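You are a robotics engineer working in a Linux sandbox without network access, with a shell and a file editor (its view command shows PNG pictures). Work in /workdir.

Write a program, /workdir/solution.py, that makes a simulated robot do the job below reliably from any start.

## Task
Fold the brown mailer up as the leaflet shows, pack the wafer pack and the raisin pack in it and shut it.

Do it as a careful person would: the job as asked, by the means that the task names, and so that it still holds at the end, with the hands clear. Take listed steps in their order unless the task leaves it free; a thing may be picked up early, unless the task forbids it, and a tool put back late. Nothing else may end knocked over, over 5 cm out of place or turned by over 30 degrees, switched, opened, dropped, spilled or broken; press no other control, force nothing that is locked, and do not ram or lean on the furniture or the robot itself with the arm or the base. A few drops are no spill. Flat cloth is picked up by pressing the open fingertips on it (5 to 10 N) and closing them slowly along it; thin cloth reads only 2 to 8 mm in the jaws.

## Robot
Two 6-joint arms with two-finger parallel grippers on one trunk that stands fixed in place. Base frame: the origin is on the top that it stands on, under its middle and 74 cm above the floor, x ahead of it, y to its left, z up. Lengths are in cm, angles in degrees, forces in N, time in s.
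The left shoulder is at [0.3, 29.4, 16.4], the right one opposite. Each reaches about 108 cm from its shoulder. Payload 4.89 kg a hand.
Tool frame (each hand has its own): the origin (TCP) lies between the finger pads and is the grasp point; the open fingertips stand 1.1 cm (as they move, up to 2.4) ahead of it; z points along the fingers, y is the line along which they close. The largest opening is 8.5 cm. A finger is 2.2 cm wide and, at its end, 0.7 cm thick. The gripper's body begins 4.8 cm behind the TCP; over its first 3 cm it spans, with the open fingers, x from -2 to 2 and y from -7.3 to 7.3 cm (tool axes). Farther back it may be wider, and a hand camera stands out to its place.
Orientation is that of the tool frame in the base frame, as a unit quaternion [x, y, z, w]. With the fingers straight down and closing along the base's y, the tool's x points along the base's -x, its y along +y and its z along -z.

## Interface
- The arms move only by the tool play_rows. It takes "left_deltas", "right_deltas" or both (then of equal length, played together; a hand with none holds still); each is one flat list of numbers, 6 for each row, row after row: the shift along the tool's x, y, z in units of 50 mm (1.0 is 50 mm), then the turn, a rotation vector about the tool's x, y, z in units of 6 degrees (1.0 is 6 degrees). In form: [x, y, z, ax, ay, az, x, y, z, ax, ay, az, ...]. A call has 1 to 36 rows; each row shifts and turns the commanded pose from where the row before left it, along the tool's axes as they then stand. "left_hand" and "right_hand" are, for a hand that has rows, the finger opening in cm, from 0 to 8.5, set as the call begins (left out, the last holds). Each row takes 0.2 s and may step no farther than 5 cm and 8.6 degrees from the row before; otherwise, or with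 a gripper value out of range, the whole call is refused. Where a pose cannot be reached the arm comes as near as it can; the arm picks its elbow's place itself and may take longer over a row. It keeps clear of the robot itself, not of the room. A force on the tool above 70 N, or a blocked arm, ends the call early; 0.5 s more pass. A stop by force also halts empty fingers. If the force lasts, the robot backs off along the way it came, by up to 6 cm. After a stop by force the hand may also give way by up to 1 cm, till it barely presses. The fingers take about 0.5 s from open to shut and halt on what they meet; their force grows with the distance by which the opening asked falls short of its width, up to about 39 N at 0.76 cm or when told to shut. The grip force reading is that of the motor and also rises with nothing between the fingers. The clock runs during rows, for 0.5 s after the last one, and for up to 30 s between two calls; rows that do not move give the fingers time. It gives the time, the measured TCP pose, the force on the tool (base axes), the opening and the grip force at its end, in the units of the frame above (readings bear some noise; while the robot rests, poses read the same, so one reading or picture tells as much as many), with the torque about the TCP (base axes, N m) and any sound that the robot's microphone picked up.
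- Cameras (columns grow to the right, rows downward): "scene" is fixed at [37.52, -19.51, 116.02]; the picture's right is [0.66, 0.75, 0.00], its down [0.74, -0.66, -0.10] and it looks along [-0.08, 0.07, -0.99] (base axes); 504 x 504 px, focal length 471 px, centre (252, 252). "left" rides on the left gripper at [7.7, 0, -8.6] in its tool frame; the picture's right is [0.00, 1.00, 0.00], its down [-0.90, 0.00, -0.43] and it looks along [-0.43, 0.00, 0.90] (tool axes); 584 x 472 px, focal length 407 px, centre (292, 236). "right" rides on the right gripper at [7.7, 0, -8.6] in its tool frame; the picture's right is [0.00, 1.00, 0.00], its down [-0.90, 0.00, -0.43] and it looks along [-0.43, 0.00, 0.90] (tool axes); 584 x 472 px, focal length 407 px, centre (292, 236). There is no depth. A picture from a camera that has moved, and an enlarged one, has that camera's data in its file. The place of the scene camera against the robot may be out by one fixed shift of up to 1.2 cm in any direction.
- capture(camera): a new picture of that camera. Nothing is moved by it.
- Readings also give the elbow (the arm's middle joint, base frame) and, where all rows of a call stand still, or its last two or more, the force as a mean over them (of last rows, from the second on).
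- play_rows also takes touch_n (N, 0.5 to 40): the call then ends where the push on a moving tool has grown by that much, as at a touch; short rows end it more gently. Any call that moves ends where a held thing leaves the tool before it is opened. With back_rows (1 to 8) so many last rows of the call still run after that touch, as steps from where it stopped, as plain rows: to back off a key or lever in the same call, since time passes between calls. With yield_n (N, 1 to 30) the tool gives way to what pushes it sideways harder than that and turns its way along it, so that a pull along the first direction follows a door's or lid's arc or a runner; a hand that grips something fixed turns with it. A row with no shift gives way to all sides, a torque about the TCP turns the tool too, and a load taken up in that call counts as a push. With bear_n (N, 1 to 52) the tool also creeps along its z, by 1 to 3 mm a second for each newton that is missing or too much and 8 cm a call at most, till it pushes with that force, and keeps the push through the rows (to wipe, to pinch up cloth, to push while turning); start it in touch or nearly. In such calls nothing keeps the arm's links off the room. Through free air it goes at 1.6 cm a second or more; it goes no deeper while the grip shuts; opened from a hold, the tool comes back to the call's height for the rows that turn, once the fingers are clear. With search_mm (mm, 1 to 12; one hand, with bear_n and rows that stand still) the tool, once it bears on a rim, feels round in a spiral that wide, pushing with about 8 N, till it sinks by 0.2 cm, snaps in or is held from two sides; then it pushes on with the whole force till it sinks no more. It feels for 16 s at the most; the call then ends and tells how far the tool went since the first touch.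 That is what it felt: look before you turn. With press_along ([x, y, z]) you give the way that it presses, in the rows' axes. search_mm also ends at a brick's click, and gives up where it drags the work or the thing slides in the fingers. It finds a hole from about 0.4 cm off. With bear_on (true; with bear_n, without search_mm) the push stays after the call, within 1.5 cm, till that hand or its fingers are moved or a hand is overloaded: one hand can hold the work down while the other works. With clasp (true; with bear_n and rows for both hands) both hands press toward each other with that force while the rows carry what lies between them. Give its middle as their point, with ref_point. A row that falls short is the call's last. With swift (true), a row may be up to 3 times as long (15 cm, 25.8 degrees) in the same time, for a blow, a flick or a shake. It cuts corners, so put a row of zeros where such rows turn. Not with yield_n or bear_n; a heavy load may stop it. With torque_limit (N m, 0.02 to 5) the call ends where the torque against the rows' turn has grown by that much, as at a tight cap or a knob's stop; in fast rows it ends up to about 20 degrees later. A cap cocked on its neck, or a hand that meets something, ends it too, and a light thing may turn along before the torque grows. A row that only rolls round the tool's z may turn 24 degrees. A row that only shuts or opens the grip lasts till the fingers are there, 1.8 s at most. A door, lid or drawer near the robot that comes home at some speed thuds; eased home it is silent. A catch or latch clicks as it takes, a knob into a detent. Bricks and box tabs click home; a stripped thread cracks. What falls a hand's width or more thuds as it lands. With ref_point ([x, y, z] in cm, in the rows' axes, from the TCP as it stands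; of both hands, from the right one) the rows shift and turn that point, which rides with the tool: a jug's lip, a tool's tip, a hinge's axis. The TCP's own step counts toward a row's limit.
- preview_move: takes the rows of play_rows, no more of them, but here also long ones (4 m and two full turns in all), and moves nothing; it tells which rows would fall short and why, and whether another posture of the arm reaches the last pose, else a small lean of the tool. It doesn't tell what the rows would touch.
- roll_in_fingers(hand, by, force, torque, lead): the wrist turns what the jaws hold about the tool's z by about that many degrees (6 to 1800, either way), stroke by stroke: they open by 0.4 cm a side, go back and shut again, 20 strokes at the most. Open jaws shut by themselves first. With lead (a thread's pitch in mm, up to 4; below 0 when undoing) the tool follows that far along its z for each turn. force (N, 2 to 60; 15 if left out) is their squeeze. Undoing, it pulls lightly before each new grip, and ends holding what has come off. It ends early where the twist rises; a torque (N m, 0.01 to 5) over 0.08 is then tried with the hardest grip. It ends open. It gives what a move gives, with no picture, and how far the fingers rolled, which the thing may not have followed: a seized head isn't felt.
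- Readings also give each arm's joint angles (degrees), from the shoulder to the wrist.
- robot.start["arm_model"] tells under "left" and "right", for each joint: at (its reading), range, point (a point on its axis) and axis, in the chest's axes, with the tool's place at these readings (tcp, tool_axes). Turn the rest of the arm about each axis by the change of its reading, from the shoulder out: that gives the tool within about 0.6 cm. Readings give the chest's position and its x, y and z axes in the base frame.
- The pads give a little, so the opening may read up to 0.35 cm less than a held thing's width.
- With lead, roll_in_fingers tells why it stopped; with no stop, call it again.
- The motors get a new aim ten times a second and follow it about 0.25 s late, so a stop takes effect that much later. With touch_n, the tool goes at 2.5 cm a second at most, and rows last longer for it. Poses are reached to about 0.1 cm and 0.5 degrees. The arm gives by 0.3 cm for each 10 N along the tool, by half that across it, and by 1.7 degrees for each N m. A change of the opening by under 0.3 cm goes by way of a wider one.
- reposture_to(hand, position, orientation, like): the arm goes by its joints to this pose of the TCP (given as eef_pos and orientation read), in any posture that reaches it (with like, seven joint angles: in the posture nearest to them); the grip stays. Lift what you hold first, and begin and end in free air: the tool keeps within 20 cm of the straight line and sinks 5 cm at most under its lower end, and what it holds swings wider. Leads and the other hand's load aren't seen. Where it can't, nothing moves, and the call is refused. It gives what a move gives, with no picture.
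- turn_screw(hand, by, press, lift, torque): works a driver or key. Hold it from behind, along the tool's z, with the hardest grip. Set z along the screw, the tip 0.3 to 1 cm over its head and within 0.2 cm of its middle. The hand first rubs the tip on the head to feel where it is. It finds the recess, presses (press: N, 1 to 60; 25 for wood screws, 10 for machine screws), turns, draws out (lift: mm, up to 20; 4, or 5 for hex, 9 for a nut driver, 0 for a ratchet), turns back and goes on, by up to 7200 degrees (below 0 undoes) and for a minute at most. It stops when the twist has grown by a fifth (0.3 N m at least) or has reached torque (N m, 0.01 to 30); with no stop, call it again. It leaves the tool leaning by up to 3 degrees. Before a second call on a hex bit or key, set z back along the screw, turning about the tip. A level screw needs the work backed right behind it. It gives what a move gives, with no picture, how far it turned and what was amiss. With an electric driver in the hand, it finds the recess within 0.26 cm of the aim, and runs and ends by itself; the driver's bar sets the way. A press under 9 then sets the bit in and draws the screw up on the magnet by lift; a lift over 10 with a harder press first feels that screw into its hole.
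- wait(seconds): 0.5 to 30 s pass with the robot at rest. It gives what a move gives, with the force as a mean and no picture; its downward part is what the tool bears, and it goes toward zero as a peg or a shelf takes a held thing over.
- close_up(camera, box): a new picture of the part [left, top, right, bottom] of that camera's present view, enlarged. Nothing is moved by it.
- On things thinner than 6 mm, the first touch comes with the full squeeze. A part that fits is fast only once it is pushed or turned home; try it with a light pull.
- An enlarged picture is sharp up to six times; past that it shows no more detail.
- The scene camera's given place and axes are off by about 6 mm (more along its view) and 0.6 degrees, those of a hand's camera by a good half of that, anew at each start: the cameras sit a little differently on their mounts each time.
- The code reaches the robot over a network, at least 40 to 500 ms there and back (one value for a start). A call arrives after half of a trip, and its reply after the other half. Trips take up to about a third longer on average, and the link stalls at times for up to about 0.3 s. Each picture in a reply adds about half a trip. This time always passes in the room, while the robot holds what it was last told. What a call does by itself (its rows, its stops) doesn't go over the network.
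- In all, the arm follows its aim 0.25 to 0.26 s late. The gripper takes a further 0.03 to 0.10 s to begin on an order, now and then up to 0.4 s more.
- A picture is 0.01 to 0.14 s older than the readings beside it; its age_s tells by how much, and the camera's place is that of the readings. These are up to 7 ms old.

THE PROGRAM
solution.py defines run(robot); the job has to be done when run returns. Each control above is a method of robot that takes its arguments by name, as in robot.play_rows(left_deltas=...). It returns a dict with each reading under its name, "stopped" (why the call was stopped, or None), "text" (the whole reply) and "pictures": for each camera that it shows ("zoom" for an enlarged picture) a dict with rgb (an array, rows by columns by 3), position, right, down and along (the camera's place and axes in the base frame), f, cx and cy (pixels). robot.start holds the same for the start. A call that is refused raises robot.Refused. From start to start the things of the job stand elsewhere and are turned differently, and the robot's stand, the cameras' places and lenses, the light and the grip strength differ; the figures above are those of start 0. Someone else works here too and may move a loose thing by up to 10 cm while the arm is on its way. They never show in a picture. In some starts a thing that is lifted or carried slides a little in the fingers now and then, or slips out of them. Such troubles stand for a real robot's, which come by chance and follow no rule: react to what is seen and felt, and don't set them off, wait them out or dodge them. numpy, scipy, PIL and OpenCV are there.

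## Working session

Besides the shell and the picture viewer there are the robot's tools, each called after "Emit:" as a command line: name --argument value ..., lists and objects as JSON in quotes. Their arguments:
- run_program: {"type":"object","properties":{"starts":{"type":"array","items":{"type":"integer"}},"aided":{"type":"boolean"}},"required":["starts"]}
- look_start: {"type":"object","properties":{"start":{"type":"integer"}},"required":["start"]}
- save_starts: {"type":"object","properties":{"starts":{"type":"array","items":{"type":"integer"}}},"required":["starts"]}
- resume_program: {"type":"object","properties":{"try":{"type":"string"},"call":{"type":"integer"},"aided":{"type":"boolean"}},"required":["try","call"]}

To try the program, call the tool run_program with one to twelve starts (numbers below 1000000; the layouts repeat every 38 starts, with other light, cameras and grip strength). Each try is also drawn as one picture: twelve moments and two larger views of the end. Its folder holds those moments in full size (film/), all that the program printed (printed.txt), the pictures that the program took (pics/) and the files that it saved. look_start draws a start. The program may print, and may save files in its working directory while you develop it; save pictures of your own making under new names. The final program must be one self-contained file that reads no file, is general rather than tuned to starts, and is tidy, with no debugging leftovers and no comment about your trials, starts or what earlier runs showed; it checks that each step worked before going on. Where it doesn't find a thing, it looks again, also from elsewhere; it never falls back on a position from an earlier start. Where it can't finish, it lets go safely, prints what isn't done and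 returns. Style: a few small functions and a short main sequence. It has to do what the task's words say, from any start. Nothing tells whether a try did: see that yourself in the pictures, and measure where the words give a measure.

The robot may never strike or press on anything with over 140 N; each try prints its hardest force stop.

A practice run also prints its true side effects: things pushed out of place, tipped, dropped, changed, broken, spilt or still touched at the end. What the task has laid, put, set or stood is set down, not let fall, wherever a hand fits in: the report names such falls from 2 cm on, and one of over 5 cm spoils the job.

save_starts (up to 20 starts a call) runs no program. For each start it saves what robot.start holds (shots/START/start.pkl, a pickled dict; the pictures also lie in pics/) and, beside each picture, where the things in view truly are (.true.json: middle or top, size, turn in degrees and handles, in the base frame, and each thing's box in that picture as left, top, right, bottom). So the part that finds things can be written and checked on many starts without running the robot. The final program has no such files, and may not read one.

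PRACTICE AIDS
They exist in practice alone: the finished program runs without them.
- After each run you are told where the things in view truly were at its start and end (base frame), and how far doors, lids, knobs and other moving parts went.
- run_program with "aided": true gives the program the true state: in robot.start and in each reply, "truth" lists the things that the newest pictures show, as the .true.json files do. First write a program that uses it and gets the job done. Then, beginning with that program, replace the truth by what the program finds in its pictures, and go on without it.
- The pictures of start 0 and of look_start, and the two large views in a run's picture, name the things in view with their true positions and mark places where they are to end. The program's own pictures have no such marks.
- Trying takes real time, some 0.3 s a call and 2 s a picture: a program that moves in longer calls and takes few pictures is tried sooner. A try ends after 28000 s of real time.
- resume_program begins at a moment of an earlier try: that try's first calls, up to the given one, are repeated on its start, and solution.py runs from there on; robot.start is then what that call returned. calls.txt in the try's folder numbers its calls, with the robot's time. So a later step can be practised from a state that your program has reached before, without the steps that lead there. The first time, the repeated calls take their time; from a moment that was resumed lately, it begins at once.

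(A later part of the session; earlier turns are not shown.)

```bash
cd /workdir && sed -n 420,850p dev/prog.py
```

```text
def sort_colours(picture, arms):
    """Adds a mask for each pack, and a map with 1 on card, -1 on the bare table and 0 where neither shows."""
    logs = np.log(cv2.GaussianBlur(picture["rgb"].astype(np.float32), (0, 0), 0.7) + 8)
    palest = logs.min(axis=2) >= np.percentile(logs.min(axis=2), 80)
    r, g, b = np.moveaxis(logs - np.median(logs[palest], axis=0), 2, 0)
    free = np.ones(r.shape, np.uint8)
    for *centre, radius in arms:
        depth = (centre - picture["position"]) @ picture["along"]
        if depth > radius:
            at = project(picture, np.array(centre)).astype(int).tolist()
            cv2.circle(free, at, int(picture["f"] * (radius + 1) / depth), 0, -1)
    card = (r - b > 0.19) & (r - g > 0.2 * (r - b)) & (r - g < 0.65 * (r - b)) & (g > -1.6)
    table = (abs(r - b) <= 0.19) & (abs(r - g) < 0.15) & (g > -0.9)
    wafer = (r - g > 0.45) & (r - b > 0.4) & (r - g > 0.72 * (r - b)) & (r > -1.8)
    raisin = (r - g > 0.2) & (b - g > 0.3) & (b > -1.8)
    free[cv2.morphologyEx((wafer | raisin).astype(np.uint8), cv2.MORPH_CLOSE, np.ones((15, 15))) > 0] = 0
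    return dict(picture, card=(card.astype(np.float32) - table) * free, wafer=wafer, raisin=raisin)


def match(picture, shape, x, y, yaw, free):
    """The share of card less the share of bare table under a shape's outline, and their sum in pixels."""
    mask = np.zeros(picture["card"].shape, np.uint8)
    for panel in shape(free):
        corners = project(picture, placed(flat(x, y, yaw), panel))
        cv2.fillPoly(mask, [np.round(corners * 16).astype(np.int32)], 1, shift=4)
    under = picture["card"][mask > 0]
    return under.sum() / max(np.abs(under).sum(), 1), under.sum()


def climb(score, start, steps):
    """Pattern search for the highest score."""
    point, top = np.array(start, float), score(*start)
    for size in (1, 0.4, 0.15, 0.06):
        for _ in range(12):
            tried = [point + size * np.multiply(signs, steps) for signs in itertools.product((0, 1, -1), repeat=len(steps))
                     if 0 < np.count_nonzero(signs) < 3]
            value, near = max(((score(*p), p) for p in tried), key=lambda pair: pair[0])
            if value <= top:
                break
            point, top = near, value
    return point


def search_blank(pictures):
    """The blank's rough place, as (x, y, yaw), anywhere on the table."""
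    grid = np.stack(np.meshgrid(np.arange(-50.0, 80), np.arange(-80.0, 80), [0.25]), axis=-1)[:, :, 0]
    ground = np.clip(sum(cv2.remap(p["card"], project(p, grid).astype(np.float32), None, cv2.INTER_NEAREST)
                         for p in pictures), -1, 1)
    found = []
    for yaw in range(-180, 180, 4):
        shape = cv2.fillPoly(np.zeros((61, 61), np.float32), [np.round(placed(rz(yaw), BLANK)[:, :2] + 30).astype(np.int32)], 1)
        _, score, _, (x, y) = cv2.minMaxLoc(cv2.matchTemplate(ground, shape, cv2.TM_CCORR))
        found.append((score, (x - 20, y - 50, yaw)))
    return max(found)[1]


def view(hand, x, y, cameras, height=33):
    """A picture of that spot of the table from the hand's camera, or None where the arm can't get there."""
    poses = [(move(x, y) @ down(camera, toward, lean) @ move(7, 0, -height),)
             for toward, lean in ((0, 0), (0, 15), (-90, 20), (90, 20), (0, 30), (-45, 35), (45, 35)) for camera in cameras]
    try:
        hand.travel(*best(poses, lambda pose: hand.room([pose]), "no view"), 8.5)
    except Failure:
        return None
    return hand.cell.look(hand.name)


def blank_shape(front=0, flap=0):
    """The blank with front wall and tuck flap at these angles. Its free parameter is its height, for the camera's errors."""
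    y = BLANK[:, 1]
    panels = [BLANK[(y >= -5.85) & (y <= 22.89)], placed(move(y=-5.65) @ rx(-front) @ move(y=5.65), BLANK[y <= -5.85]),
              placed(move(y=22.89) @ rx(flap) @ move(y=-22.89), BLANK[y >= 22.89])]
    return lambda z: [panel + (0, 0, z) for panel in panels]


def box_shape(slope):
    """The folded box. Its free parameter is by how much its lid stands higher than that, in units of 8 degrees."""
    foot = np.array([(9.45, -5.8, 0), (9.45, 5.8, 0), (-9.45, 5.8, 0), (-9.45, -5.8, 0)])
    rim = foot * (1, 1.11, 1) + (0, 0, 6.4)
    body = [rim] + [np.array([foot[i - 1], foot[i], rim[i], rim[i - 1]]) for i in range(4)]
    plate = np.array([(8.3, 0, 0), (8.3, 1, 0), (-8.3, 1, 0), (-8.3, 0, 0)])
    wing = np.array([(8.3, y - 11.93, x - 8.3) for x, y in HALF_BLANK[13:20]])
    top = [plate * (1, 10.96, 1), wing, wing * (-1, 1, 1), placed(move(y=10.96) @ rx(65), plate * (0.9, 5.66, 1))]
    return lambda more: body + [placed(lid(np.eye(4), max(slope + 8 * more, 0)), panel)
                                for panel in top[:1 if slope + 8 * more < 20 else 4]]


def fit(picture, shape, place):
    """The x, y, yaw and free parameter near a place at which the shape covers most card."""
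    return climb(lambda *p: match(picture, shape, *p)[1], (*place, 0)[:4], (1, 1, 2, 1))


def measure(hand, place, shapes, least_share):
    """The best fitting shape's index and fit from two opposite views, in which the camera's own errors cancel, or None."""
    hand.other.make_way()
    pictures = []
    for camera in np.array([90, -90]) * hand.side[1, 1]:
        pictures.append(view(hand, *(flat(*place) @ move(y=5))[:2, 3], [camera]))
        if not pictures[-1]:
            return None
    fits = np.array([[fit(picture, shape, place) for picture in pictures] for shape in shapes])
    scores = np.array([[match(picture, shape, *p) for picture, p in zip(pictures, pair)] for shape, pair in zip(shapes, fits)])
    index = scores[:, :, 1].sum(axis=1).argmax()
    if scores[index, :, 0].min() > least_share and np.ptp(fits[index, :, :3], axis=0).max() < 2.5:
        return index, fits[index].mean(axis=0)
    return None


def find_blank(cell, shape, place=None):
    """The blank's frame, looked for first where it is expected."""
    for attempt in range(5):
        if place is None:
            for hand in cell.hands:
                hand.rest()
            pictures = [cell.look(camera) for camera in ("scene", "left", "right")]
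            pictures.append(attempt and view(cell.hands[attempt % 2], 18, 0, (90, -90), 45))
            place = search_blank([picture for picture in pictures if picture])
        found, place = measure(cell.hands[(attempt + int(place[1] > 0)) % 2], place, [shape], 0.92), None
        if found:
            return flat(*found[1][:3])
    raise Failure("the blank was not found")


def find_box(hand, mailer, slopes):
    """The box's frame, which stays as given unless it is seen to be off, and its lid's slope, which is near one of these."""
    place = unflat(mailer)
    for attempt in range(3):
        found = measure(hand.other if attempt == 1 else hand, place, [box_shape(slope) for slope in slopes], 0.8)
        if found:
            index, (*place, more) = found
            moved = (abs(place - unflat(mailer)) > (0.6, 0.6, 3)).any()
            return flat(*place) if moved else mailer, slopes[index] + 8 * more
        hand.make_way()
        place = fit(hand.cell.look("scene"), box_shape(slopes[0]), place)[:3]
    raise Failure("the box was not found")


def spot_pack(picture, name, z=0.9):
    """The pack's frame in a picture and whether all of it shows, or None."""
    rows, columns = np.nonzero(cv2.morphologyEx(picture[name].astype(np.uint8), cv2.MORPH_OPEN, np.ones((2, 2)), anchor=(0, 0)))
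    points = unproject(picture, rows - 0.5, columns - 0.5, z)
    points = points[(abs(points - (20, 0)) < (45, 80)).all(axis=1)]
    if len(points) < 12:
        return None
    points = points[np.linalg.norm(points - np.median(points, axis=0), axis=1) < PACKS[name][0] * 0.8]
    if len(points) < 12:
        return None
    centre, size, yaw = cv2.minAreaRect(points.astype(np.float32))
    excess = np.sort(size)[::-1] - PACKS[name]
    return flat(*centre, yaw + 90 * (size[0] < size[1])), bool((excess > -0.5).all() and (excess < 1.8).all())


def find_pack(cell, name):
    """The pack's frame; the hands' cameras look wherever the scene camera's picture is not enough."""
    seen = spot_pack(cell.look("scene"), name)
    spots = [(x, y * sign) for x, y in ((14, 28), (22, 46), (24, 0), (0, 24)) for sign in (1, -1)]
    for attempt in range(12):
        if seen and seen[1]:
            return seen[0]
        x, y = seen[0][:2, 3] if seen else spots[attempt % len(spots)]
        hand = cell.hands[(attempt // 2 + (y < 0)) % 2 if seen else int(y < 0)]
        hand.other.make_way()
        picture = view(hand, x, y, np.roll([-90, 180, 90], attempt if seen else 0) * hand.side[1, 1])
        seen = spot_pack(picture, name) if picture else seen
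    raise Failure(f"the {name} pack was not found")


# ---------------------------------------------------------------- moving the packs

def grasps(name, boxed):
    """Tool poses in the pack's frame, each with the width between the jaws. Those for the box are square and lean less."""
    length, width = PACKS[name]
    sides = [(0, width), (180, width)] * (name == "wafer" or not boxed) + [(90, length), (-90, length)] * (name == "raisin")
    leans = (0, 15, 30, -15, 42, 55) if not boxed else (0, 15, 30, -12) if name == "wafer" else (0, 8, -8)
    skews = [(0, 0)] if boxed else itertools.product((0, 20, -20, 38, -38), (0, 3.5, -3.5) if name == "wafer" else (0,))
    for (twist, along), lean, (camera, span) in itertools.product(skews, leans, sides):
        yield tips((along, 0, 0.45 + 1.1 * abs(polar(lean)[1])), down(camera + twist, camera + twist + 180, lean), span), span


def approach(pose, distance):
    """The poses from the travelling height down to that far behind a pose, and on along the fingers."""
    return [raised(pose @ move(z=-distance), LOW)] + [pose @ move(z=-share * distance) for share in (1, 0.5, 0)]


def plan_carry(cell, name, pack, goals, boxed):
    """A hand, its grasp, the jaws' span and the pack's frames on the way to one of the goals, or None.

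    A goal is the pack's final yaw and the places that it passes.
    """
    x, y, yaw = unflat(pack)
    ways = [[move(z=3) @ frame for frame in slide((x, y, yaw), *[(*place, yaw + spin) for place in places], count=5)]
            for final, *places in goals for spin in sorted((final - yaw) % 180 - np.array([0, 180]), key=abs)]
    for need, (grasp, span), hand in itertools.product((0.7, -0.5), grasps(name, boxed), cell.hands[::1 if y > 0 else -1]):
        start = approach(pack @ grasp, 11)
        asides = [pose for pose in hand.other.side @ ASIDE if hand.room(start, pose, need) > need]
        for way, aside in itertools.product(ways, asides):
            path = start + [frame @ grasp for frame in way] + approach(move(z=-3) @ way[-1] @ grasp, 0 if boxed else 7)[::-1]
            if hand.room(path, aside, need) > need:
                if hand.route(proper(hand.side @ ASIDE[0]), start[0], LOW, aside, 150):
                    return hand, grasp, span, way
                break
    return None


def pick(name, pack, hand, grasp, span, way):
    """Looks at the pack from close by and takes it. Returns whether it is held, and its frame where that is known."""
    hand.make_way()
    hand.other.make_way([pack @ grasp @ move(z=-11), pack @ grasp] + [frame @ grasp for frame in way])
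    hand.travel(pack @ grasp @ move(z=-11), 8.5)
    seen = spot_pack(hand.cell.look(hand.name), name)
    if not seen or not seen[1]:
        hand.make_way()
        return False, None
    x, y, spin = unflat(seen[0]) - unflat(pack)
    pack = flat(*unflat(pack) + (x, y, wrap(spin, 180)))
    if np.hypot(x, y) > 3.5 or abs(wrap(spin, 180)) > 12 or hand.room([pack @ grasp]) < -0.8:
        return False, pack
    hand.go(pack @ grasp @ move(z=-3))
    if not hand.go(pack @ grasp, cm=0.5, touch_n=5)["stopped"]:
        hand.grip(span - 0.7)
        if hand.opening > span - 0.5:
            return True, None
    hand.back_off(8.5, 11)
    return False, pack


def carry(hand, span, poses, goal):
    """Lifts the pack, moves it through the poses and sets it down at the goal, unless it is lost on the way."""
    hand.go(move(z=3) @ hand.aim, *poses, cm=3, deg=6)
    if hand.opening > span - 0.5:
        hand.go(move(z=1) @ goal, cm=2)
        hand.go(move(z=-0.4) @ goal, cm=0.25, touch_n=3)
    return hand.opening > span - 0.5


def lay(hand, grasp, span, way):
    """Sets the held pack on the table at the end of its way."""
    kept = carry(hand, span, [frame @ grasp for frame in way], move(z=-3) @ way[-1] @ grasp)
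    hand.back_off(8.5)
    hand.make_way()
    return kept


def move_pack(cell, name, goals, deliver=lay):
    """Takes the pack to one of goals(side); where no one grasp will do, it is first laid in the open. Returns the hand."""
    pack = None
    for _ in range(9):
        pack = find_pack(cell, name) if pack is None else pack
        side = np.sign(pack[1, 3])
        cell.walls[:, 1] = min(cell.walls[0, 1], pack[1, 3] - 8), max(cell.walls[1, 1], pack[1, 3] + 8)
        direct = plan_carry(cell, name, pack, goals(side), deliver is not lay)
        plan = direct or plan_carry(cell, name, pack, [(unflat(pack)[2] + spin, (27, 27 * side)) for spin in (0, 45, -45, 90)], False)
        check(plan, f"there is no way to take the {name} pack")
        held, pack = pick(name, pack, *plan)
        if held and (deliver if direct else lay)(*plan) and direct:
            return plan[0]
    raise Failure(f"the {name} pack could not be moved")


def park(cell, name):
    """Sets the pack down beside the working area, if it can be, turned so that it is easily taken again."""
    easy = 90 * (name == "raisin")
    move_pack(cell, name, lambda side: [(easy + spin, *[(27, 30 * side)] * via, (28, 45.5 * side))
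                                        for spin in (0, 30, -30, 60, -60, 90) for via in (0, 1)])


def in_the_way(name, pack, frames):
    """Whether the blank, at any of these frames, comes near the pack."""
    length, width = PACKS[name]
    rim = placed(pack, np.array([(x * length, y * width, 0) for x in np.linspace(-0.5, 0.5, 5) for y in (-0.5, 0.5)]))
    outline = BLANK[:, :2].astype(np.float32)
    return any(cv2.pointPolygonTest(outline, point, True) > -3
               for frame in frames for point in placed(inv(frame), rim)[:, :2].tolist())


# ---------------------------------------------------------------- lifting flaps

HINGE = np.array([0, 0.2])


class Flap:
    """A flat panel beyond a crease. The crease's frame has its x along the panel; camera is 1 or -1."""

    def __init__(self, crease, length, camera):
        self.crease, self.length, self.camera = crease, length, camera

    def at(self, point, lean=6, opening=5, tip=1):
        """Jaws across the crease, with the outer fingertip (1), the inner one (-1) or their middle (0) at (x, z)."""
        return self.crease @ tips((point[0], 0, point[1]), down(90 * self.camera, 0, lean), opening, tip * self.camera)

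    def under(self, angle, hinge=HINGE):
        """The outer pad under the panel's edge, with the panel at that angle."""
        return self.at(hinge + 0.15 * polar(angle - 90) + self.length * polar(angle) - 2.2 * polar(max(angle, 85)), 5)

    def pinch(self, angle=90):
        return self.at(HINGE + (self.length - 2.6) * polar(angle), 90 - angle, 0.3, 0)


def land(hand, flap, height):
    """Sets the outer fingertip on the table just beyond the flap's edge and returns its (x, z)."""
    x = flap.length + 0.5
    hand.travel(flap.at((x, 1.2)), 5, height)
    for _ in range(6):
        hand.go(flap.at((x, 0.7)))
        if not hand.go(flap.at((x, -0.3)), cm=0.12, touch_n=3)["stopped"]:
            return x, 0.02
        z = (hand.pose - flap.at((x, 0)))[2, 3]
        if z < 0.18:
            return x, z
        hand.go(flap.at((x, 0.7)))
        x += 0.4
    raise Failure("no edge was felt")


def bear_on_edge(hand, flap, x, least, z, opening):
    """Slides the fingertip in along the table until it bears on the edge. Returns its x, and the edge's if it was met."""
    hand.go(flap.at((x, z - 0.12), opening=opening), cm=0.3)
    x, z, stiffness = x - 0.85, z - 0.12, 21
    for _ in range(8):
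        hand.go(flap.at((x, z), opening=opening), cm=0.25, still=2)
        push, _, load = hand.force @ flap.crease[:3, :3]
        if push > 14.5:
            return x, x + push / stiffness
        if x <= least:
            break
        x, z = max(least, x - min(0.5, (17 - push) / stiffness)), z - 0.03 * max(0, 3 - load)
    return x, None


def take(hand, flap):
    """Raises the flap on the pad under it and pinches it upright. Returns whether it is held."""
    hand.go(*[flap.under(angle) for angle in (37, 50, 62, 74, 85, 62)], flap.pinch(), cm=1.3)
    hand.grip(0)
    return hand.opening > 0.1


def scoop(hand, flap, height=LOW):
    """Lifts the flap by a pad pressed against its edge, gets the pad under it and takes it. Moves the crease to where it is felt.

    A flap that slips off stays partly raised, so further passes take it with wider jaws.
    """
    beyond, table = land(hand, flap, height)
    least, felt = beyond - 3, False
    for opening in 5, 7, 7, 7, 7:
        def arc(angle, radius):
            return flap.at((0, table + 0.12) + radius * polar(angle) + 0.12 * polar(angle - 90), opening=opening)
        if opening > 5:
            hand.go(*[flap.at(point, opening=7) for point in ((3.5, 7), (beyond, 6), (beyond, 0.5))], cm=1.5, opening=7)
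        x, edge = bear_on_edge(hand, flap, beyond, least, table, opening)
        if edge and not felt:
            flap.crease = flap.crease @ move(edge - flap.length)
            x, beyond, felt = x + flap.length - edge, flap.length + 0.6, True
        least = x - 0.3 if felt else least
        hand.play([arc(a, x + np.interp(a, (0, 10, 30, 68), (0, -0.12, -0.12, 0.22))) for a in (*range(2, 20, 3), *range(20, 69, 6))])
        hand.go(*[arc(a, flap.length + out) for a, out in ((66, 0.8), (45, 1.3), (20, 1.1))], cm=1.5)
        hand.go(flap.under(25), cm=1.5, opening=5)
        if take(hand, flap):
            return
    raise Failure("a flap could not be lifted")


def hold_pose(x, y, camera, lean):
    """Both open fingertips on the flat card."""
    return tips((x, y, 0.3 + 1.1 * polar(lean)[1]), down(camera, camera, lean), 8.5)


def hold(hand, mailer, pose, opening=8.5):
    hand.travel(move(z=0.5) @ mailer @ pose, opening)
    hand.press(40)
    return hand.holding(mailer)


# ---------------------------------------------------------------- bringing the blank to its place

# The mailer's places, as they suit the left hand: for the walls and the first side, the second side, the wings and the packing.
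# The first set is for a table with the leaflet behind the post, the second for one with the leaflet ahead of it.
STATIONS = [[(27, 16, 84), (27, -16, 89), (27, -7, 50), (25, -4, 115)],
            [(21.3, 17.5, 88), (21.5, -16, 89), (19, -7, 45), (21.5, -4, 115)]]
HALF_TURN = [(8, 1, -50), (9.5, -6, 0), (13, 1, 45), (19, 15, 88)]


def plan_drag(hand, mailer, places):
    """How this hand can pinch the blank and drag it through the places while the other one holds it at first.

    Gives the holding pose, the flap, and the poses of the drag.
    """
    other, facing = hand.other, hand.facing(mailer)
    if mailer[0, 1] > 0:
        holds = [hold_pose(x, y, camera, lean) for y in (15, 10, 4) for x in (0, -5) for camera in (-90, 180) for lean in (20, 35)]
        flaps = [Flap(facing @ flat(x, 22.89, 90), 5.66, camera) for x in (0, -3, 3) for camera in (1, -1)]
    else:
        holds = [hold_pose(x, y, 180, lean) for y in (2, -0.4, 5.5) for x in (-1, -4, -7) for lean in (20, 32)]
        flaps = [Flap(facing @ flat(x, -5.65, -90), 6.22, 1) for x in (3, 6)]
    frames = [mailer] + slide(unflat(mailer), *places)

    def spare(path):
        return hand.room(path + [raised(path[-1], LOW)], other.side @ ASIDE[0])
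    paths = {flap: best([([frame @ inv(mailer) @ flap.pinch(angle) for frame in frames],) for angle in (54, 72, 90)],
                        spare, None, 0.8)[0] for flap in flaps}
    dragging = {flap: spare(path) for flap, path in paths.items()}

    def room(pose, flap):
        leaving = [between(raised(proper(pose), LOW), proper(other.side @ ASIDE[0]), share) for share in (0.2, 0.4, 0.6)]
        return min(dragging[flap], other.room([pose, move(z=-1.5) @ pose], hand.side @ ASIDE[0]), other.room(leaving, paths[flap][0]) + 2,
                   hand.room([flap.at((flap.length + 0.5, 0)), flap.pinch(), paths[flap][0]], pose))
    in_line = sorted(itertools.product(facing @ holds, flaps), key=lambda pair: abs((inv(pair[1].crease) @ pair[0])[1, 3]) // 5)
    pose, flap = best(in_line, room, None, 0.8)
    return (hand, pose, flap, paths[flap]) if room(pose, flap) > -0.5 else None


def nudge(cell, mailer):
    """Draws the blank toward the middle of the table with two fingertips."""
    x, y, _ = unflat(mailer @ move(y=14 if mailer[0, 1] > 0 else -2))
    way = np.array([(18 if mailer[0, 1] > 0 else 26) - x, np.clip(y, -12, 12) - y])
    poses = [mailer @ hold_pose(*spot, camera, lean) for spot in ((0, 14), (0, 0), (14, 0), (-14, 0))
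             for lean in (0, 20) for camera in (0, 180, -90, 90)]
    hand, pose = best(itertools.product(cell.hands, poses), lambda hand, pose: hand.room(
        [move(z=-0.7) @ pose, move(*1.5 * way, -0.7) @ pose], hand.other.side @ ASIDE[0]), "the blank is out of reach")
    hand.other.make_way([pose, move(*1.5 * way) @ pose])
    hand.travel(move(z=0.5) @ pose, 8.5)
    hand.press(15)
    hand.go(move(*1.5 * way) @ hand.aim, cm=1)


def drag_blank(cell, shape, mailer, ways, packs):
    """Clears the packs away, pinches the blank by one end and drags it along that hand's way. Returns its last place."""
    for attempt in range(5):
        mailer = find_blank(cell, shape, unflat(mailer)) if attempt else mailer
        before = fit(cell.look("scene"), shape, unflat(mailer))
        hands = cell.hands[::1 if mailer[1, 3] > (0 if mailer[0, 1] > 0 else -99) else -1]
```

```bash
cd /workdir && sed -n 850,1260p dev/prog.py; ls runs | tail -15; tail -5 /tmp/fz/a.txt; pgrep -af mock
```

```text
        hands = cell.hands[::1 if mailer[1, 3] > (0 if mailer[0, 1] > 0 else -99) else -1]
        plan = next(filter(None, (plan_drag(hand, mailer, ways[hand]) for hand in hands)), None)
        swept = [mailer, flat(25, -6, 90), flat(25, 6, 90), *slide(unflat(mailer), *ways[plan[0] if plan else hands[0]])]
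        for name in [name for name in packs if in_the_way(name, packs[name], swept)]:
            park(cell, name)
            del packs[name]
        if not plan:
            nudge(cell, mailer)
            continue
        hand, pose, flap, path = plan
        hand.make_way([pose])
        hold(hand.other, mailer, inv(mailer) @ pose)
        if attempt > 2 or (abs(fit(cell.look("scene"), shape, before) - before)[:3] < (1.2, 1.2, 3)).all():
            break
    else:
        raise Failure("the blank could not be brought within reach")
    drawn = flap.crease
    scoop(hand, flap)
    path = [pose @ inv(path[0]) @ flap.crease @ inv(drawn) @ path[0] for pose in path]
    hand.go(path[0], cm=1, deg=5)
    hand.other.make_way(path)
    hand.go(*path, cm=1.5, deg=4)
    hand.back_off(4, 4)
    return ways[hand][-1]


def fetch(cell):
    """Brings the blank beside the post, lid to the rear and front wall half raised.

    Returns the hand on that side, the blank's frame, and whether it lay backwards; then its tuck flap is raised too.
    """
    mailer = find_blank(cell, blank_shape())
    # The table stands in a corner: the leaflet and a wall are beyond the lid, and the room is open at the blank's +X.
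    (x, y, _), reach, backwards = unflat(mailer), placed(mailer, BLANK)[:, 0], int(mailer[0, 1] > 0)
    near = cell.hands[backwards]
    if backwards:
        cell.leaflet_feet = [max(34.5, reach.max() - 2)]
        cell.walls = np.array([[-99, -95], [max(60.5, x + 53), max(62, y + 60)]])
    else:
        cell.leaflet_feet = [min(-6.5, reach.min() + 1)]
        cell.walls = np.array([[min(-28, x - 53), min(-62, y - 60)], [99, 95]])
    packs = {name: find_pack(cell, name) for name in PACKS}
    if backwards:
        place = drag_blank(cell, blank_shape(), mailer, {hand: [hand.mirror(place) for place in HALF_TURN] for hand in cell.hands}, packs)
        mailer = find_blank(cell, blank_shape(flap=50), place)
    place = near.mirror(STATIONS[backwards][0])
    drag_blank(cell, blank_shape(flap=50 * backwards), mailer, dict.fromkeys(cell.hands, [place]), packs)
    mailer = find_blank(cell, blank_shape(50, 50 * backwards), place)
    check((abs(unflat(mailer) - place) < (2, 2, 5)).all(), "the blank did not follow the hand")
    return near, near.facing(mailer), backwards


# ---------------------------------------------------------------- front and back wall

def pusher(crease, camera, lean, angle, radius=4.8):
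    """Shut fingers against the outside of a wall that stands at that angle."""
    half = 1.1 if camera == 0 else 0.7
    x, z = HINGE + radius * polar(angle) + (0.15 + half * abs(polar(angle + lean)[1])) * polar(angle - 90)
    return crease @ tips((x, 0, z), down(camera, 0, lean))


def overbend(hand, crease, camera, leans, start):
    """Bends a wall so far past upright that it springs back to upright. crease() is its crease's frame."""
    def at(angle):
        return pusher(crease(), camera, np.interp(angle, (55, 100, 135), leans), angle)
    angle = top = 156
    hand.go(*[at(a) for a in (55, 70, 85, 100, 115, 130, 140) if a >= start], cm=1.2)
    for _ in range(5):
        hand.go(at(angle), cm=0.3, still=3)
        short = np.degrees((inv(crease()) @ (hand.pose - at(top)))[[0, 2], 3] @ polar(top - 90) / 4.8)
        if short < 1.4 or np.linalg.norm(hand.force) > 40:
            break
        angle += min(5, short + 1)
    check(short < 6 and np.linalg.norm(hand.force) > 2, "a wall could not be bent over")
    hand.cell.wait(2)
    hand.go(*[at(a) for a in (145, 130, 115, 100, 85, 70)], cm=1.5)


def raise_back_wall(hand, mailer, flap_is_flat):
    """Lifts the lid by the tuck flap, and with it the back wall, then bends the wall over from behind."""
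    hand.make_way()
    held = hold(hand.other, mailer, hold_pose(-3.5, -2.5, -90, 35))
    flap = Flap(held() @ flat(-3, 22.89, 90), 5.66, -1)
    if not flap_is_flat:
        hand.travel(flap.under(25), 5)
    if flap_is_flat or not take(hand, flap):
        scoop(hand, flap)

    def lifted(angle):
        return move(*mailer[:3, :3] @ (0, *17.24 * (polar(angle) - (1, 0)))) @ flap.pinch()

    def behind(y, z, lean):
        return held() @ tips((-5, y, z), down(90, 90, lean))
    hand.go(*map(lifted, (10, 20, 35, 55, 75, 88, 100, 108)), cm=1.5)
    hand.cell.wait(3)
    hand.go(*map(lifted, (88, 75, 65)), cm=2)
    check(hand.opening > 0.1, "the lid slipped from the jaws")
    hand.back_off(5)
    hand.cell.height = HIGH
    hand.travel(behind(26, 9, 12), 0, 26)
    hand.go(behind(24, 4.5, 12), behind(18, 4.5, 5), behind(10, 4.5, 0), cm=2)
    overbend(hand, lambda: held() @ flat(-5, 5.65, 90), 0, (0, 0, 30), 100)
    hand.go(behind(19, 4.5, 0), behind(24, 9, 12), behind(24, 26, 12))
    return held()


def raise_front_wall(hand, mailer):
    held = hold(hand.other, mailer, hold_pose(-16.5, 0, 180, 20))
    hand.travel(pusher(held() @ flat(-2, -5.65, -90), 90, 0, 25, 7), 0)
    overbend(hand, lambda: held() @ flat(-2, -5.65, -90), 90, (2, 20, 20), 55)
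    hand.go(move(z=10) @ hand.aim)
    return held()


# ---------------------------------------------------------------- ears and side walls

# The shut fingertips' x, y, z; the wrist's lean outward and to the front; the camera's azimuth.
BACK_EAR = [(14.7, 11.2, 1.8, 38, 25, 0), (12.9, 11.2, 1.5, 43, 25, 0), (13.0, 7.8, 1.5, 45, 9, 0), (13.3, 6.2, 1.7, 46, 8, 0),
            (13.1, 4.2, 1.9, 45, 18, -12), (12.0, 2.6, 2.1, 36, 26, -40), (10.4, 1.9, 2.2, 24, 26, -70),
            (8.8, 1.9, 2.2, 18, 25, -90), (7.3, 2.5, 2.2, 18, 23, -90), (6.4, 3.8, 2.2, 18, 22, -90)]
FRONT_EAR = [(10.3, -9.7, 1.3, 5, -2, -90), (11.2, -8.6, 1.3, 5, 1, -90), (12.8, -6.9, 1.3, 10, 5, -90),
             (13.3, -4.8, 1.4, 16, 6, -90), (12.4, -2.8, 1.6, 20, 4, -90), (10.2, -2.0, 2.4, 20, 0, -90),
             (9, -1.9, 3, 18, -2, -90), (7.5, -2.3, 3, 17, -4, -90), (6.6, -3.3, 3, 17, -6, -90)]
# The outer and the inner wall's angles while they rise on one pad.
RISE = [(4, 65), (15, 85), (32, 102), (50, 120), (70, 140), (84, 154)]
# The inner fingertip's x and z and the wrist's lean while it rolls the inner wall down.
CURL = [(19.5, 13, 10), (19.3, 8.3, 10), (15.2, 8.6, 10), (10.6, 9.8, 15), (7.7, 8.6, 22), (6.9, 7.3, 25), (6.6, 5.8, 15), (7.0, 4.7, 5)]
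FLOOR_HOLD = tips((-7.5, 0.5, 0.9), rx(24) @ ry(-3) @ down(90))
WALL_HOLD = tips((-9, 0.3, 2.2), down(90, -90, 30))


def fold_ears(hand, held):
    for keys, entry, height in ((BACK_EAR, move(1.5, -6.5, 25), HIGH), (FRONT_EAR, move(z=2), 11)):
        path = [tips((x, y, z), rx(front) @ ry(out) @ down(camera)) for x, y, z, out, front, camera in keys]
        hand.travel(held() @ entry @ path[0], 0, height)
        hand.go(held() @ path[0])
        for part in path[1:5], path[5:]:
            hand.go(*[held() @ pose for pose in part], cm=1.2)
        hand.cell.wait(2)
        hand.go(*[held() @ pose for pose in (path[-2], path[-3], path[-4], move(z=6) @ path[-4])], cm=1.5)


def roll_side(hand, held):
    """Raises the outer wall and rolls the inner wall over the ears. Returns held() moved to where the wall was felt."""
    flap = Flap(held() @ move(16.31, -0.2), 6.17, -1)
    drawn = flap.crease
    scoop(hand, flap)

    def felt():
        return held() @ inv(drawn) @ flap.crease

    def wall(y=-0.7):
        return Flap(felt() @ move(y=y), 6.17, -1)
    hand.grip(5)
    hand.go(*[wall(-0.2).under(inner, HINGE + (9.33, 0) + 6.98 * polar(outer)) for outer, inner in RISE], cm=0.9)
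    hand.cell.wait(1)
    hand.go(*[wall().at(point, 5) for point in ((9, 13), (14, 14.5), (21, 14))], cm=2)
    hand.go(*[wall().at((x, z), lean, 4.3, -1) for x, z, lean in CURL[:2]], opening=4.3)
    for part in CURL[2:4], CURL[4:]:
        hand.go(*[wall().at((x, z), lean, 4.3, -1) for x, z, lean in part], cm=0.8)
    for opening, z in (3.2, 4.2), (2.2, 3.9), (1.4, 3.7), (0, 3.6):
        hand.go(wall().at((9.05, z), 0, opening, 0), cm=0.3, opening=opening)
    check(0.7 < hand.opening < 2.2, "a side wall did not roll over its ears")
    return felt


def seat_tabs(hand, held):
    """Pinches the doubled wall lightly and pushes it down, again and again, until its tabs click into the floor."""
    def at(z):
        return held() @ tips((9, 3, z), down(-90, -90, 36))
    hand.grip(2)
    hand.go(at(3.2), cm=0.8, deg=5)
    hand.clicks = 0
    hand.grip(0.72)
    for _ in range(8):
        clicked = hand.clicks >= 2
        hand.go(at(1.6), cm=0.3)
        hand.bear(46, 8)
        if clicked:
            break
        for opening in (0, 1.5, 0.72) * (hand.clicks < 2):
            hand.grip(opening)
    hand.go(at(3.5), cm=0.5, opening=3)
    hand.go(at(3.5) @ move(z=-7))
    check(hand.clicks, "a side wall's tabs did not click home")


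def fold_side(hand, held):
    fold_ears(hand, held)
    held = roll_side(hand, held)
    seat_tabs(hand, held)
    return held()


def take_over(hand, mailer):
    """This hand pinches the finished side wall at the mailer's +X, and the other one lets go."""
    pose = mailer @ FLIP_X @ WALL_HOLD
    hand.travel(pose @ move(z=-7), 4, LOW)
    hand.go(pose)
    hand.grip(0)
    check(0.7 < hand.opening < 1.3, "the jaws missed a side wall")
    if hand.other.opening > 0.2:
        hand.other.back_off(3)
    hand.other.rest()


def slide_box(hand, place, newtons=25):
    """The hand that pinches a side wall slides the box to the other hand's place for it, and holds it down."""
    mailer = hand.other.side @ flat(*place)
    if hand.force[2] > 8:
        hand.go(move(z=GIVE * hand.force[2]) @ hand.aim, cm=0.3, still=2)
    hand.aim = hand.pose
    hand.go(mailer @ WALL_HOLD, cm=2, deg=4)
    check(hand.opening > 0.7, "the box slipped from the jaws")
    if newtons:
        hand.press(newtons)
    return hand.holding(mailer)


# ---------------------------------------------------------------- the lid

# The front fingertip, across the open lid and out of its plane, while a wing is folded.
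WING = [(16, -3.2), (12.5, -3.2), (12.4, 2.3), (11.5, 4), (10.2, 4.6), (8.5, 4.6), (7, 4), (5.5, 2.5)]
BRACE = move(8.85, 0, 6.9) @ down(0, 0, 24) @ move(1.1) @ tips((0, 0, 0), np.eye(4), 8.5)


def lid(mailer, slope):
    """The frame of the lid, with its origin on the hinge, when it stands so far above level."""
    return mailer @ move(0, 5.65, HINGE[1]) @ rx(84) @ move(y=6.28) @ rx(96 - slope)


def fold_wing(hand, held):
    """Folds a wing flat onto the lid, from where it springs back to square."""
    frame = lid(held(), 114)

    def at(x, out, opening=5):
        return frame @ tips((x, 4.5, out - opening / 2), rz(112) @ rx(-90), opening)
    hand.travel(at(*WING[0]), 5)
    hand.go(*[at(*key) for key in WING[1:]], cm=1)
    for opening in 3, 1.5, 0.8:
        hand.go(at(5.3, opening / 2 + 0.15, opening), cm=0.5, opening=opening)
    hand.cell.wait(2)
    hand.go(*[at(*key) for key in (*WING[:4:-1], (13, 4))], cm=0.8, opening=5)


def fold_tuck_flap(hand, held):
    """Pinches the flap from above and bends it past square, with the lid tipped back to keep the wrist high."""
    mailer = held()

    def at(angle, out=1.2):
        return lid(mailer, np.interp(angle, (65, 112), (112, 122))) @ move(4.5, 10.96) @ rx(angle) @ tips((0, out, 0), rx(90))
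    hand.travel(at(0, 8), 8.5)
    hand.go(at(0))
    hand.grip(0)
    check(hand.opening > 0.1, "the jaws missed the tuck flap")
    hand.go(*map(at, (20, 40, 60, 80, 100, 112)), cm=1.5)
    hand.cell.wait(2)
    hand.go(*map(at, (100, 85, 65)), cm=1.5)
    hand.grip(3.4)
    hand.go(at(65, 7.5), move(z=8) @ at(65, 7.5))


def straddle(mailer, slope, lag):
    """One fingertip on the lid and one on the flap, bent past square; the tool lags behind the lid. Also gives the opening."""
    opening = 3.2 * polar(105)[1] / polar(lag)[0]
    corner = lid(mailer, slope) @ move(2, 11.11, -0.15)
    return corner @ tips((0, *3.2 * polar(105)), rx(90 - lag), opening, 1), opening


def swing_lid(hand, mailer, start):
    """The other hand braces a side wall's rim; this one swings the lid down with the flap held in, and presses it home."""
    def pressing(slope, steepness=90):
        return lid(mailer, slope) @ tips((2, 7.2, -0.15), rx(90 + slope - steepness), 4.4, -1)

    def at(slope):
        return straddle(mailer, slope, np.interp(slope, (18, 35, 95), (45, 35, 5)))
    approach = [mailer @ FLIP_X @ move(0, y, z) @ BRACE for y, z in ((-10, 21), (-7, 10), (0, 3), (0, 0.5))]
    hand.make_way()
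    hand.other.travel(approach[0], 8.5)
    hand.other.go(*approach)
    hand.other.press(30)
    pose, opening = at(start)
    hand.travel(pose @ move(z=-6), opening)
    hand.go(pose, cm=1)
    for slope in [slope for slope in (95, 75, 55, 35, 18) if slope < start - 9]:
        hand.go(at(slope + 9)[0], at(slope)[0], cm=1.2, opening=at(slope)[1])
    hand.go(pressing(14, 75), pressing(10), cm=0.7, deg=5)
    hand.go(pressing(-0.5), cm=0.4, still=5)
    hand.go(move(z=4) @ hand.aim, cm=0.8)
    hand.make_way()
    hand.other.go(*approach[::-1])


def shut(hand, mailer):
    """Swings the lid down until it is seen to stay there."""
    mailer, slope = find_box(hand, mailer, [114])
    for _ in range(3):
        swing_lid(hand, hand.facing(mailer), max(slope, 28) + 2)
        mailer, slope = find_box(hand, mailer, [0, 30, 60])
        if slope < 15:
            return
    raise Failure("the lid does not stay down")


# ---------------------------------------------------------------- packing

def look_into(hand, mailer, name):
    """The pack's place in the box's frame, or None where it isn't seen there."""
    seen = spot_pack(hand.cell.look(hand.name), name, 1.2)
    place = seen and (inv(mailer) @ seen[0])[:2, 3]
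    return place if seen and (abs(place) < (7, 5)).all() else None


def put_in(cell, mailer, name, y, slid):
    """Brings the pack in over a side wall, sets it down at y and slides it back from there. Returns the hand."""
    def deliver(hand, grasp, span, way):
        over, spot = way[-1] @ grasp, move(*mailer[:2, 1] * (y + 4), -2.7) @ way[-1] @ grasp
        poses = [frame @ grasp for frame in way[:5] + [move(z=6) @ frame for frame in way[4::5]]] + [move(z=8.5) @ spot]
        if carry(hand, span, poses, spot):
            hand.go(move(*mailer[:2, 1] * slid, 0.1) @ hand.aim, cm=0.5)
        hand.grip(span + 0.8)
        hand.go(raised(hand.aim, 10), raised(over, 12))
        return look_into(hand, mailer, name) is not None

    def goals(side):
        beside, *above = [(mailer @ move(x * side, -4))[:2, 3] for x in (21, 11, 0)]
        return [(unflat(mailer)[2], (min(beside[0], 28.5), beside[1]), *above)]
    return move_pack(cell, name, goals, deliver)


def push_back(hand, mailer):
    """Pushes the wafer pack to the back of the box, where the open jaws don't fit."""
    def at(y, z):
        return mailer @ tips((0, y, z), down(-90, 90, 5))
    hand.travel(at(-3.7, 9), 0)
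    hand.go(at(-3.7, 0.9), cm=2)
    hand.go(at(-0.7, 0.9), at(-2.5, 2), cm=0.7)
    hand.go(at(-3.7, 10))


def pack_box(cell, mailer):
    cell.box = np.c_[placed(mailer, np.array([(x, y, z) for x in (-5, 0, 5) for y, z in ((0, 2), (7, 10), (9, 16))])), [6] * 9]
    for hand in cell.hands:
        hand.make_way()
    cell.height = LOW
    push_back(put_in(cell, mailer, "wafer", 0, 0), mailer)
    put_in(cell, mailer, "raisin", -2.7, 0.9).make_way()
    cell.height = HIGH


# ---------------------------------------------------------------- the job

def fold_box(near, mailer, backwards):
    """Folds the walls, the sides and the lid's flaps; returns the box's frame."""
    far, (_, for_side, for_wing, for_packing) = near.other, STATIONS[backwards]
    mailer = raise_front_wall(near, raise_back_wall(near, mailer, not backwards)) @ FLIP_X
    held = hold(near, mailer, FLOOR_HOLD, opening=0)
    far.go(raised(far.aim, LOW))
    take_over(far, fold_side(far, held))
    fold_side(near, slide_box(far, for_side))
    near.rest()
    held = slide_box(far, for_wing)
    fold_wing(near, held)
    fold_tuck_flap(near, held)
    take_over(near, held())
    fold_wing(far, slide_box(near, for_wing))
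    far.make_way()
    slide_box(near, for_packing, 0)
    near.back_off(3)
    return flat(*far.mirror(for_packing))


def let_go(cell):
    """Sets down what a hand still carries, opens both hands and draws them back."""
    for hand in cell.hands * 2:
        with contextlib.suppress(Failure, cell.robot.Refused):
            hand.aim, hand.other.load = hand.pose, 0
            if hand.opening > 3 and cell.reading[hand.name + "_finger_force"] > 10:
                hand.go(move(z=2 - hand.aim[2, 3]) @ hand.aim, cm=0.5, touch_n=3)
            if hand.aim[2, 3] < HIGH - 1:
                hand.back_off(np.clip(hand.opening + 1, 5.5, 8.5), 5)
                hand.go(raised(hand.aim, HIGH))


def run(robot):
    cell = Cell(robot)
    undone = ["folding the mailer", "packing it", "shutting it"]
    try:
        near, mailer, backwards = fetch(cell)
        mailer = fold_box(near, mailer, backwards)
        undone.pop(0)
        pack_box(cell, mailer)
        undone.pop(0)
        shut(near, mailer)
        near.make_way()
    except (Failure, robot.Refused) as trouble:
        let_go(cell)
        print(f"Not done: {', '.join(undone)} ({trouble})")
098_start218
098_start227
098_start245
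099_start219
099_start220
099_start221
099_start222
099_start223
099_start224
099_start225
099_start226
099_start228
099_start229
099_start251
099_start253
223 ok x-35..52 777s 297 calls cpu 15 [2,17,-103 | 28,47,-107 | 6,-23,-61] DRAGl(-5,15)@0/90 rP:r30t20 DRAGl(-1,6)@3/72 wB:l30 rB:r8 | drag_blank>make_way>travel:r:other=-1.7 raise_back_wall>overbend:r:other=-2.0 hold>travel:r:lid=-1.8 hold>press:r:lid=-1.8 hold>press>bear:r:lid=-1.8 fold_ears:l:post=-0.9 take_over>rest>travel:r:lid=-1.8 slide_box:l:lid=-2.0 slide_box>press:l:lid=-1.3 slide_box>press>bear:l:lid=-1.3 take_over>back_off:l:self=-0.8 move_pack>deliver>carry:l:self=-0.6
224 ok x-29..57 758s 300 calls cpu 14 [17,-13,112 | 16,-61,152 | 21,13,-141] DRAGr(-1,-0)@6/54 rP:l15 wH:r30t20 wB:r15 rH:l15 rB:r0 | raise_back_wall>overbend:l:other=-2.0
225 ok x-30..52 821s 321 calls cpu 15 [7,19,-65 | 21,54,26 | 30,-17,127] DRAGl(-5,15)@-0/90 rP:r15 DRAGl(-1,6)@3/72 wH:l30 wB:l15 rH:r15 rB:l0 | drag_blank>make_way>travel:r:other=-1.7 hold>press>bear:l:leaf=-0.8 raise_back_wall>overbend:r:other=-2.0 hold>travel:r:lid=-1.8 hold>press:r:lid=-1.8 hold>press>bear:r:lid=-1.8 fold_ears:l:post=-0.9 take_over>rest>travel:r:lid=-1.8 slide_box:l:lid=-2.0 slide_box>press:l:lid=-1.3 slide_box>press>bear:l:lid=-1.3 take_over>back_off:l:self=-0.8
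226 ok x-30..61 825s 320 calls cpu 25 [13,-6,-87 | 7,22,-141 | 25,-39,105] wP:r30t-20 rP:r30 nudge DRAGr(-5,15)@0/90 DRAGr(-1,6)@3/54 wB:l30 rB:r8 | drag_blank>make_way>travel:l:other=-1.7 raise_back_wall>overbend:r:other=-2.0 hold>travel:r:lid=-1.8 hold>press:r:lid=-1.8 hold>press>bear:r:lid=-1.8 fold_ears:l:post=-0.9 take_over>rest>travel:r:lid=-1.8 slide_box:l:lid=-2.0 slide_box>press:l:lid=-1.3 slide_box>press>bear:l:lid=-1.3 take_over>back_off:l:self=-0.8
227 ok x-30..52 792s 309 calls cpu 18 [4,-21,-84 | 26,17,-55 | 21,-39,-135] DRAGr(-5,15)@0/90 wP:l15 rP:r30 DRAGr(-1,6)@3/72 wB:l30 rB:r8 | drag_blank>make_way>travel:l:other=-1.7 hold>press>bear:l:leaf=-1.2 raise_back_wall>overbend:r:other=-2.0 hold>travel:r:lid=-1.8 hold>press:r:lid=-1.8 hold>press>bear:r:lid=-1.8 fold_ears:l:post=-0.9 take_over>rest>travel:r:lid=-1.8 slide_box:l:lid=-2.0 slide_box>press:l:lid=-1.3 slide_box>press>bear:l:lid=-1.3 take_over>back_off:l:self=-0.8
```

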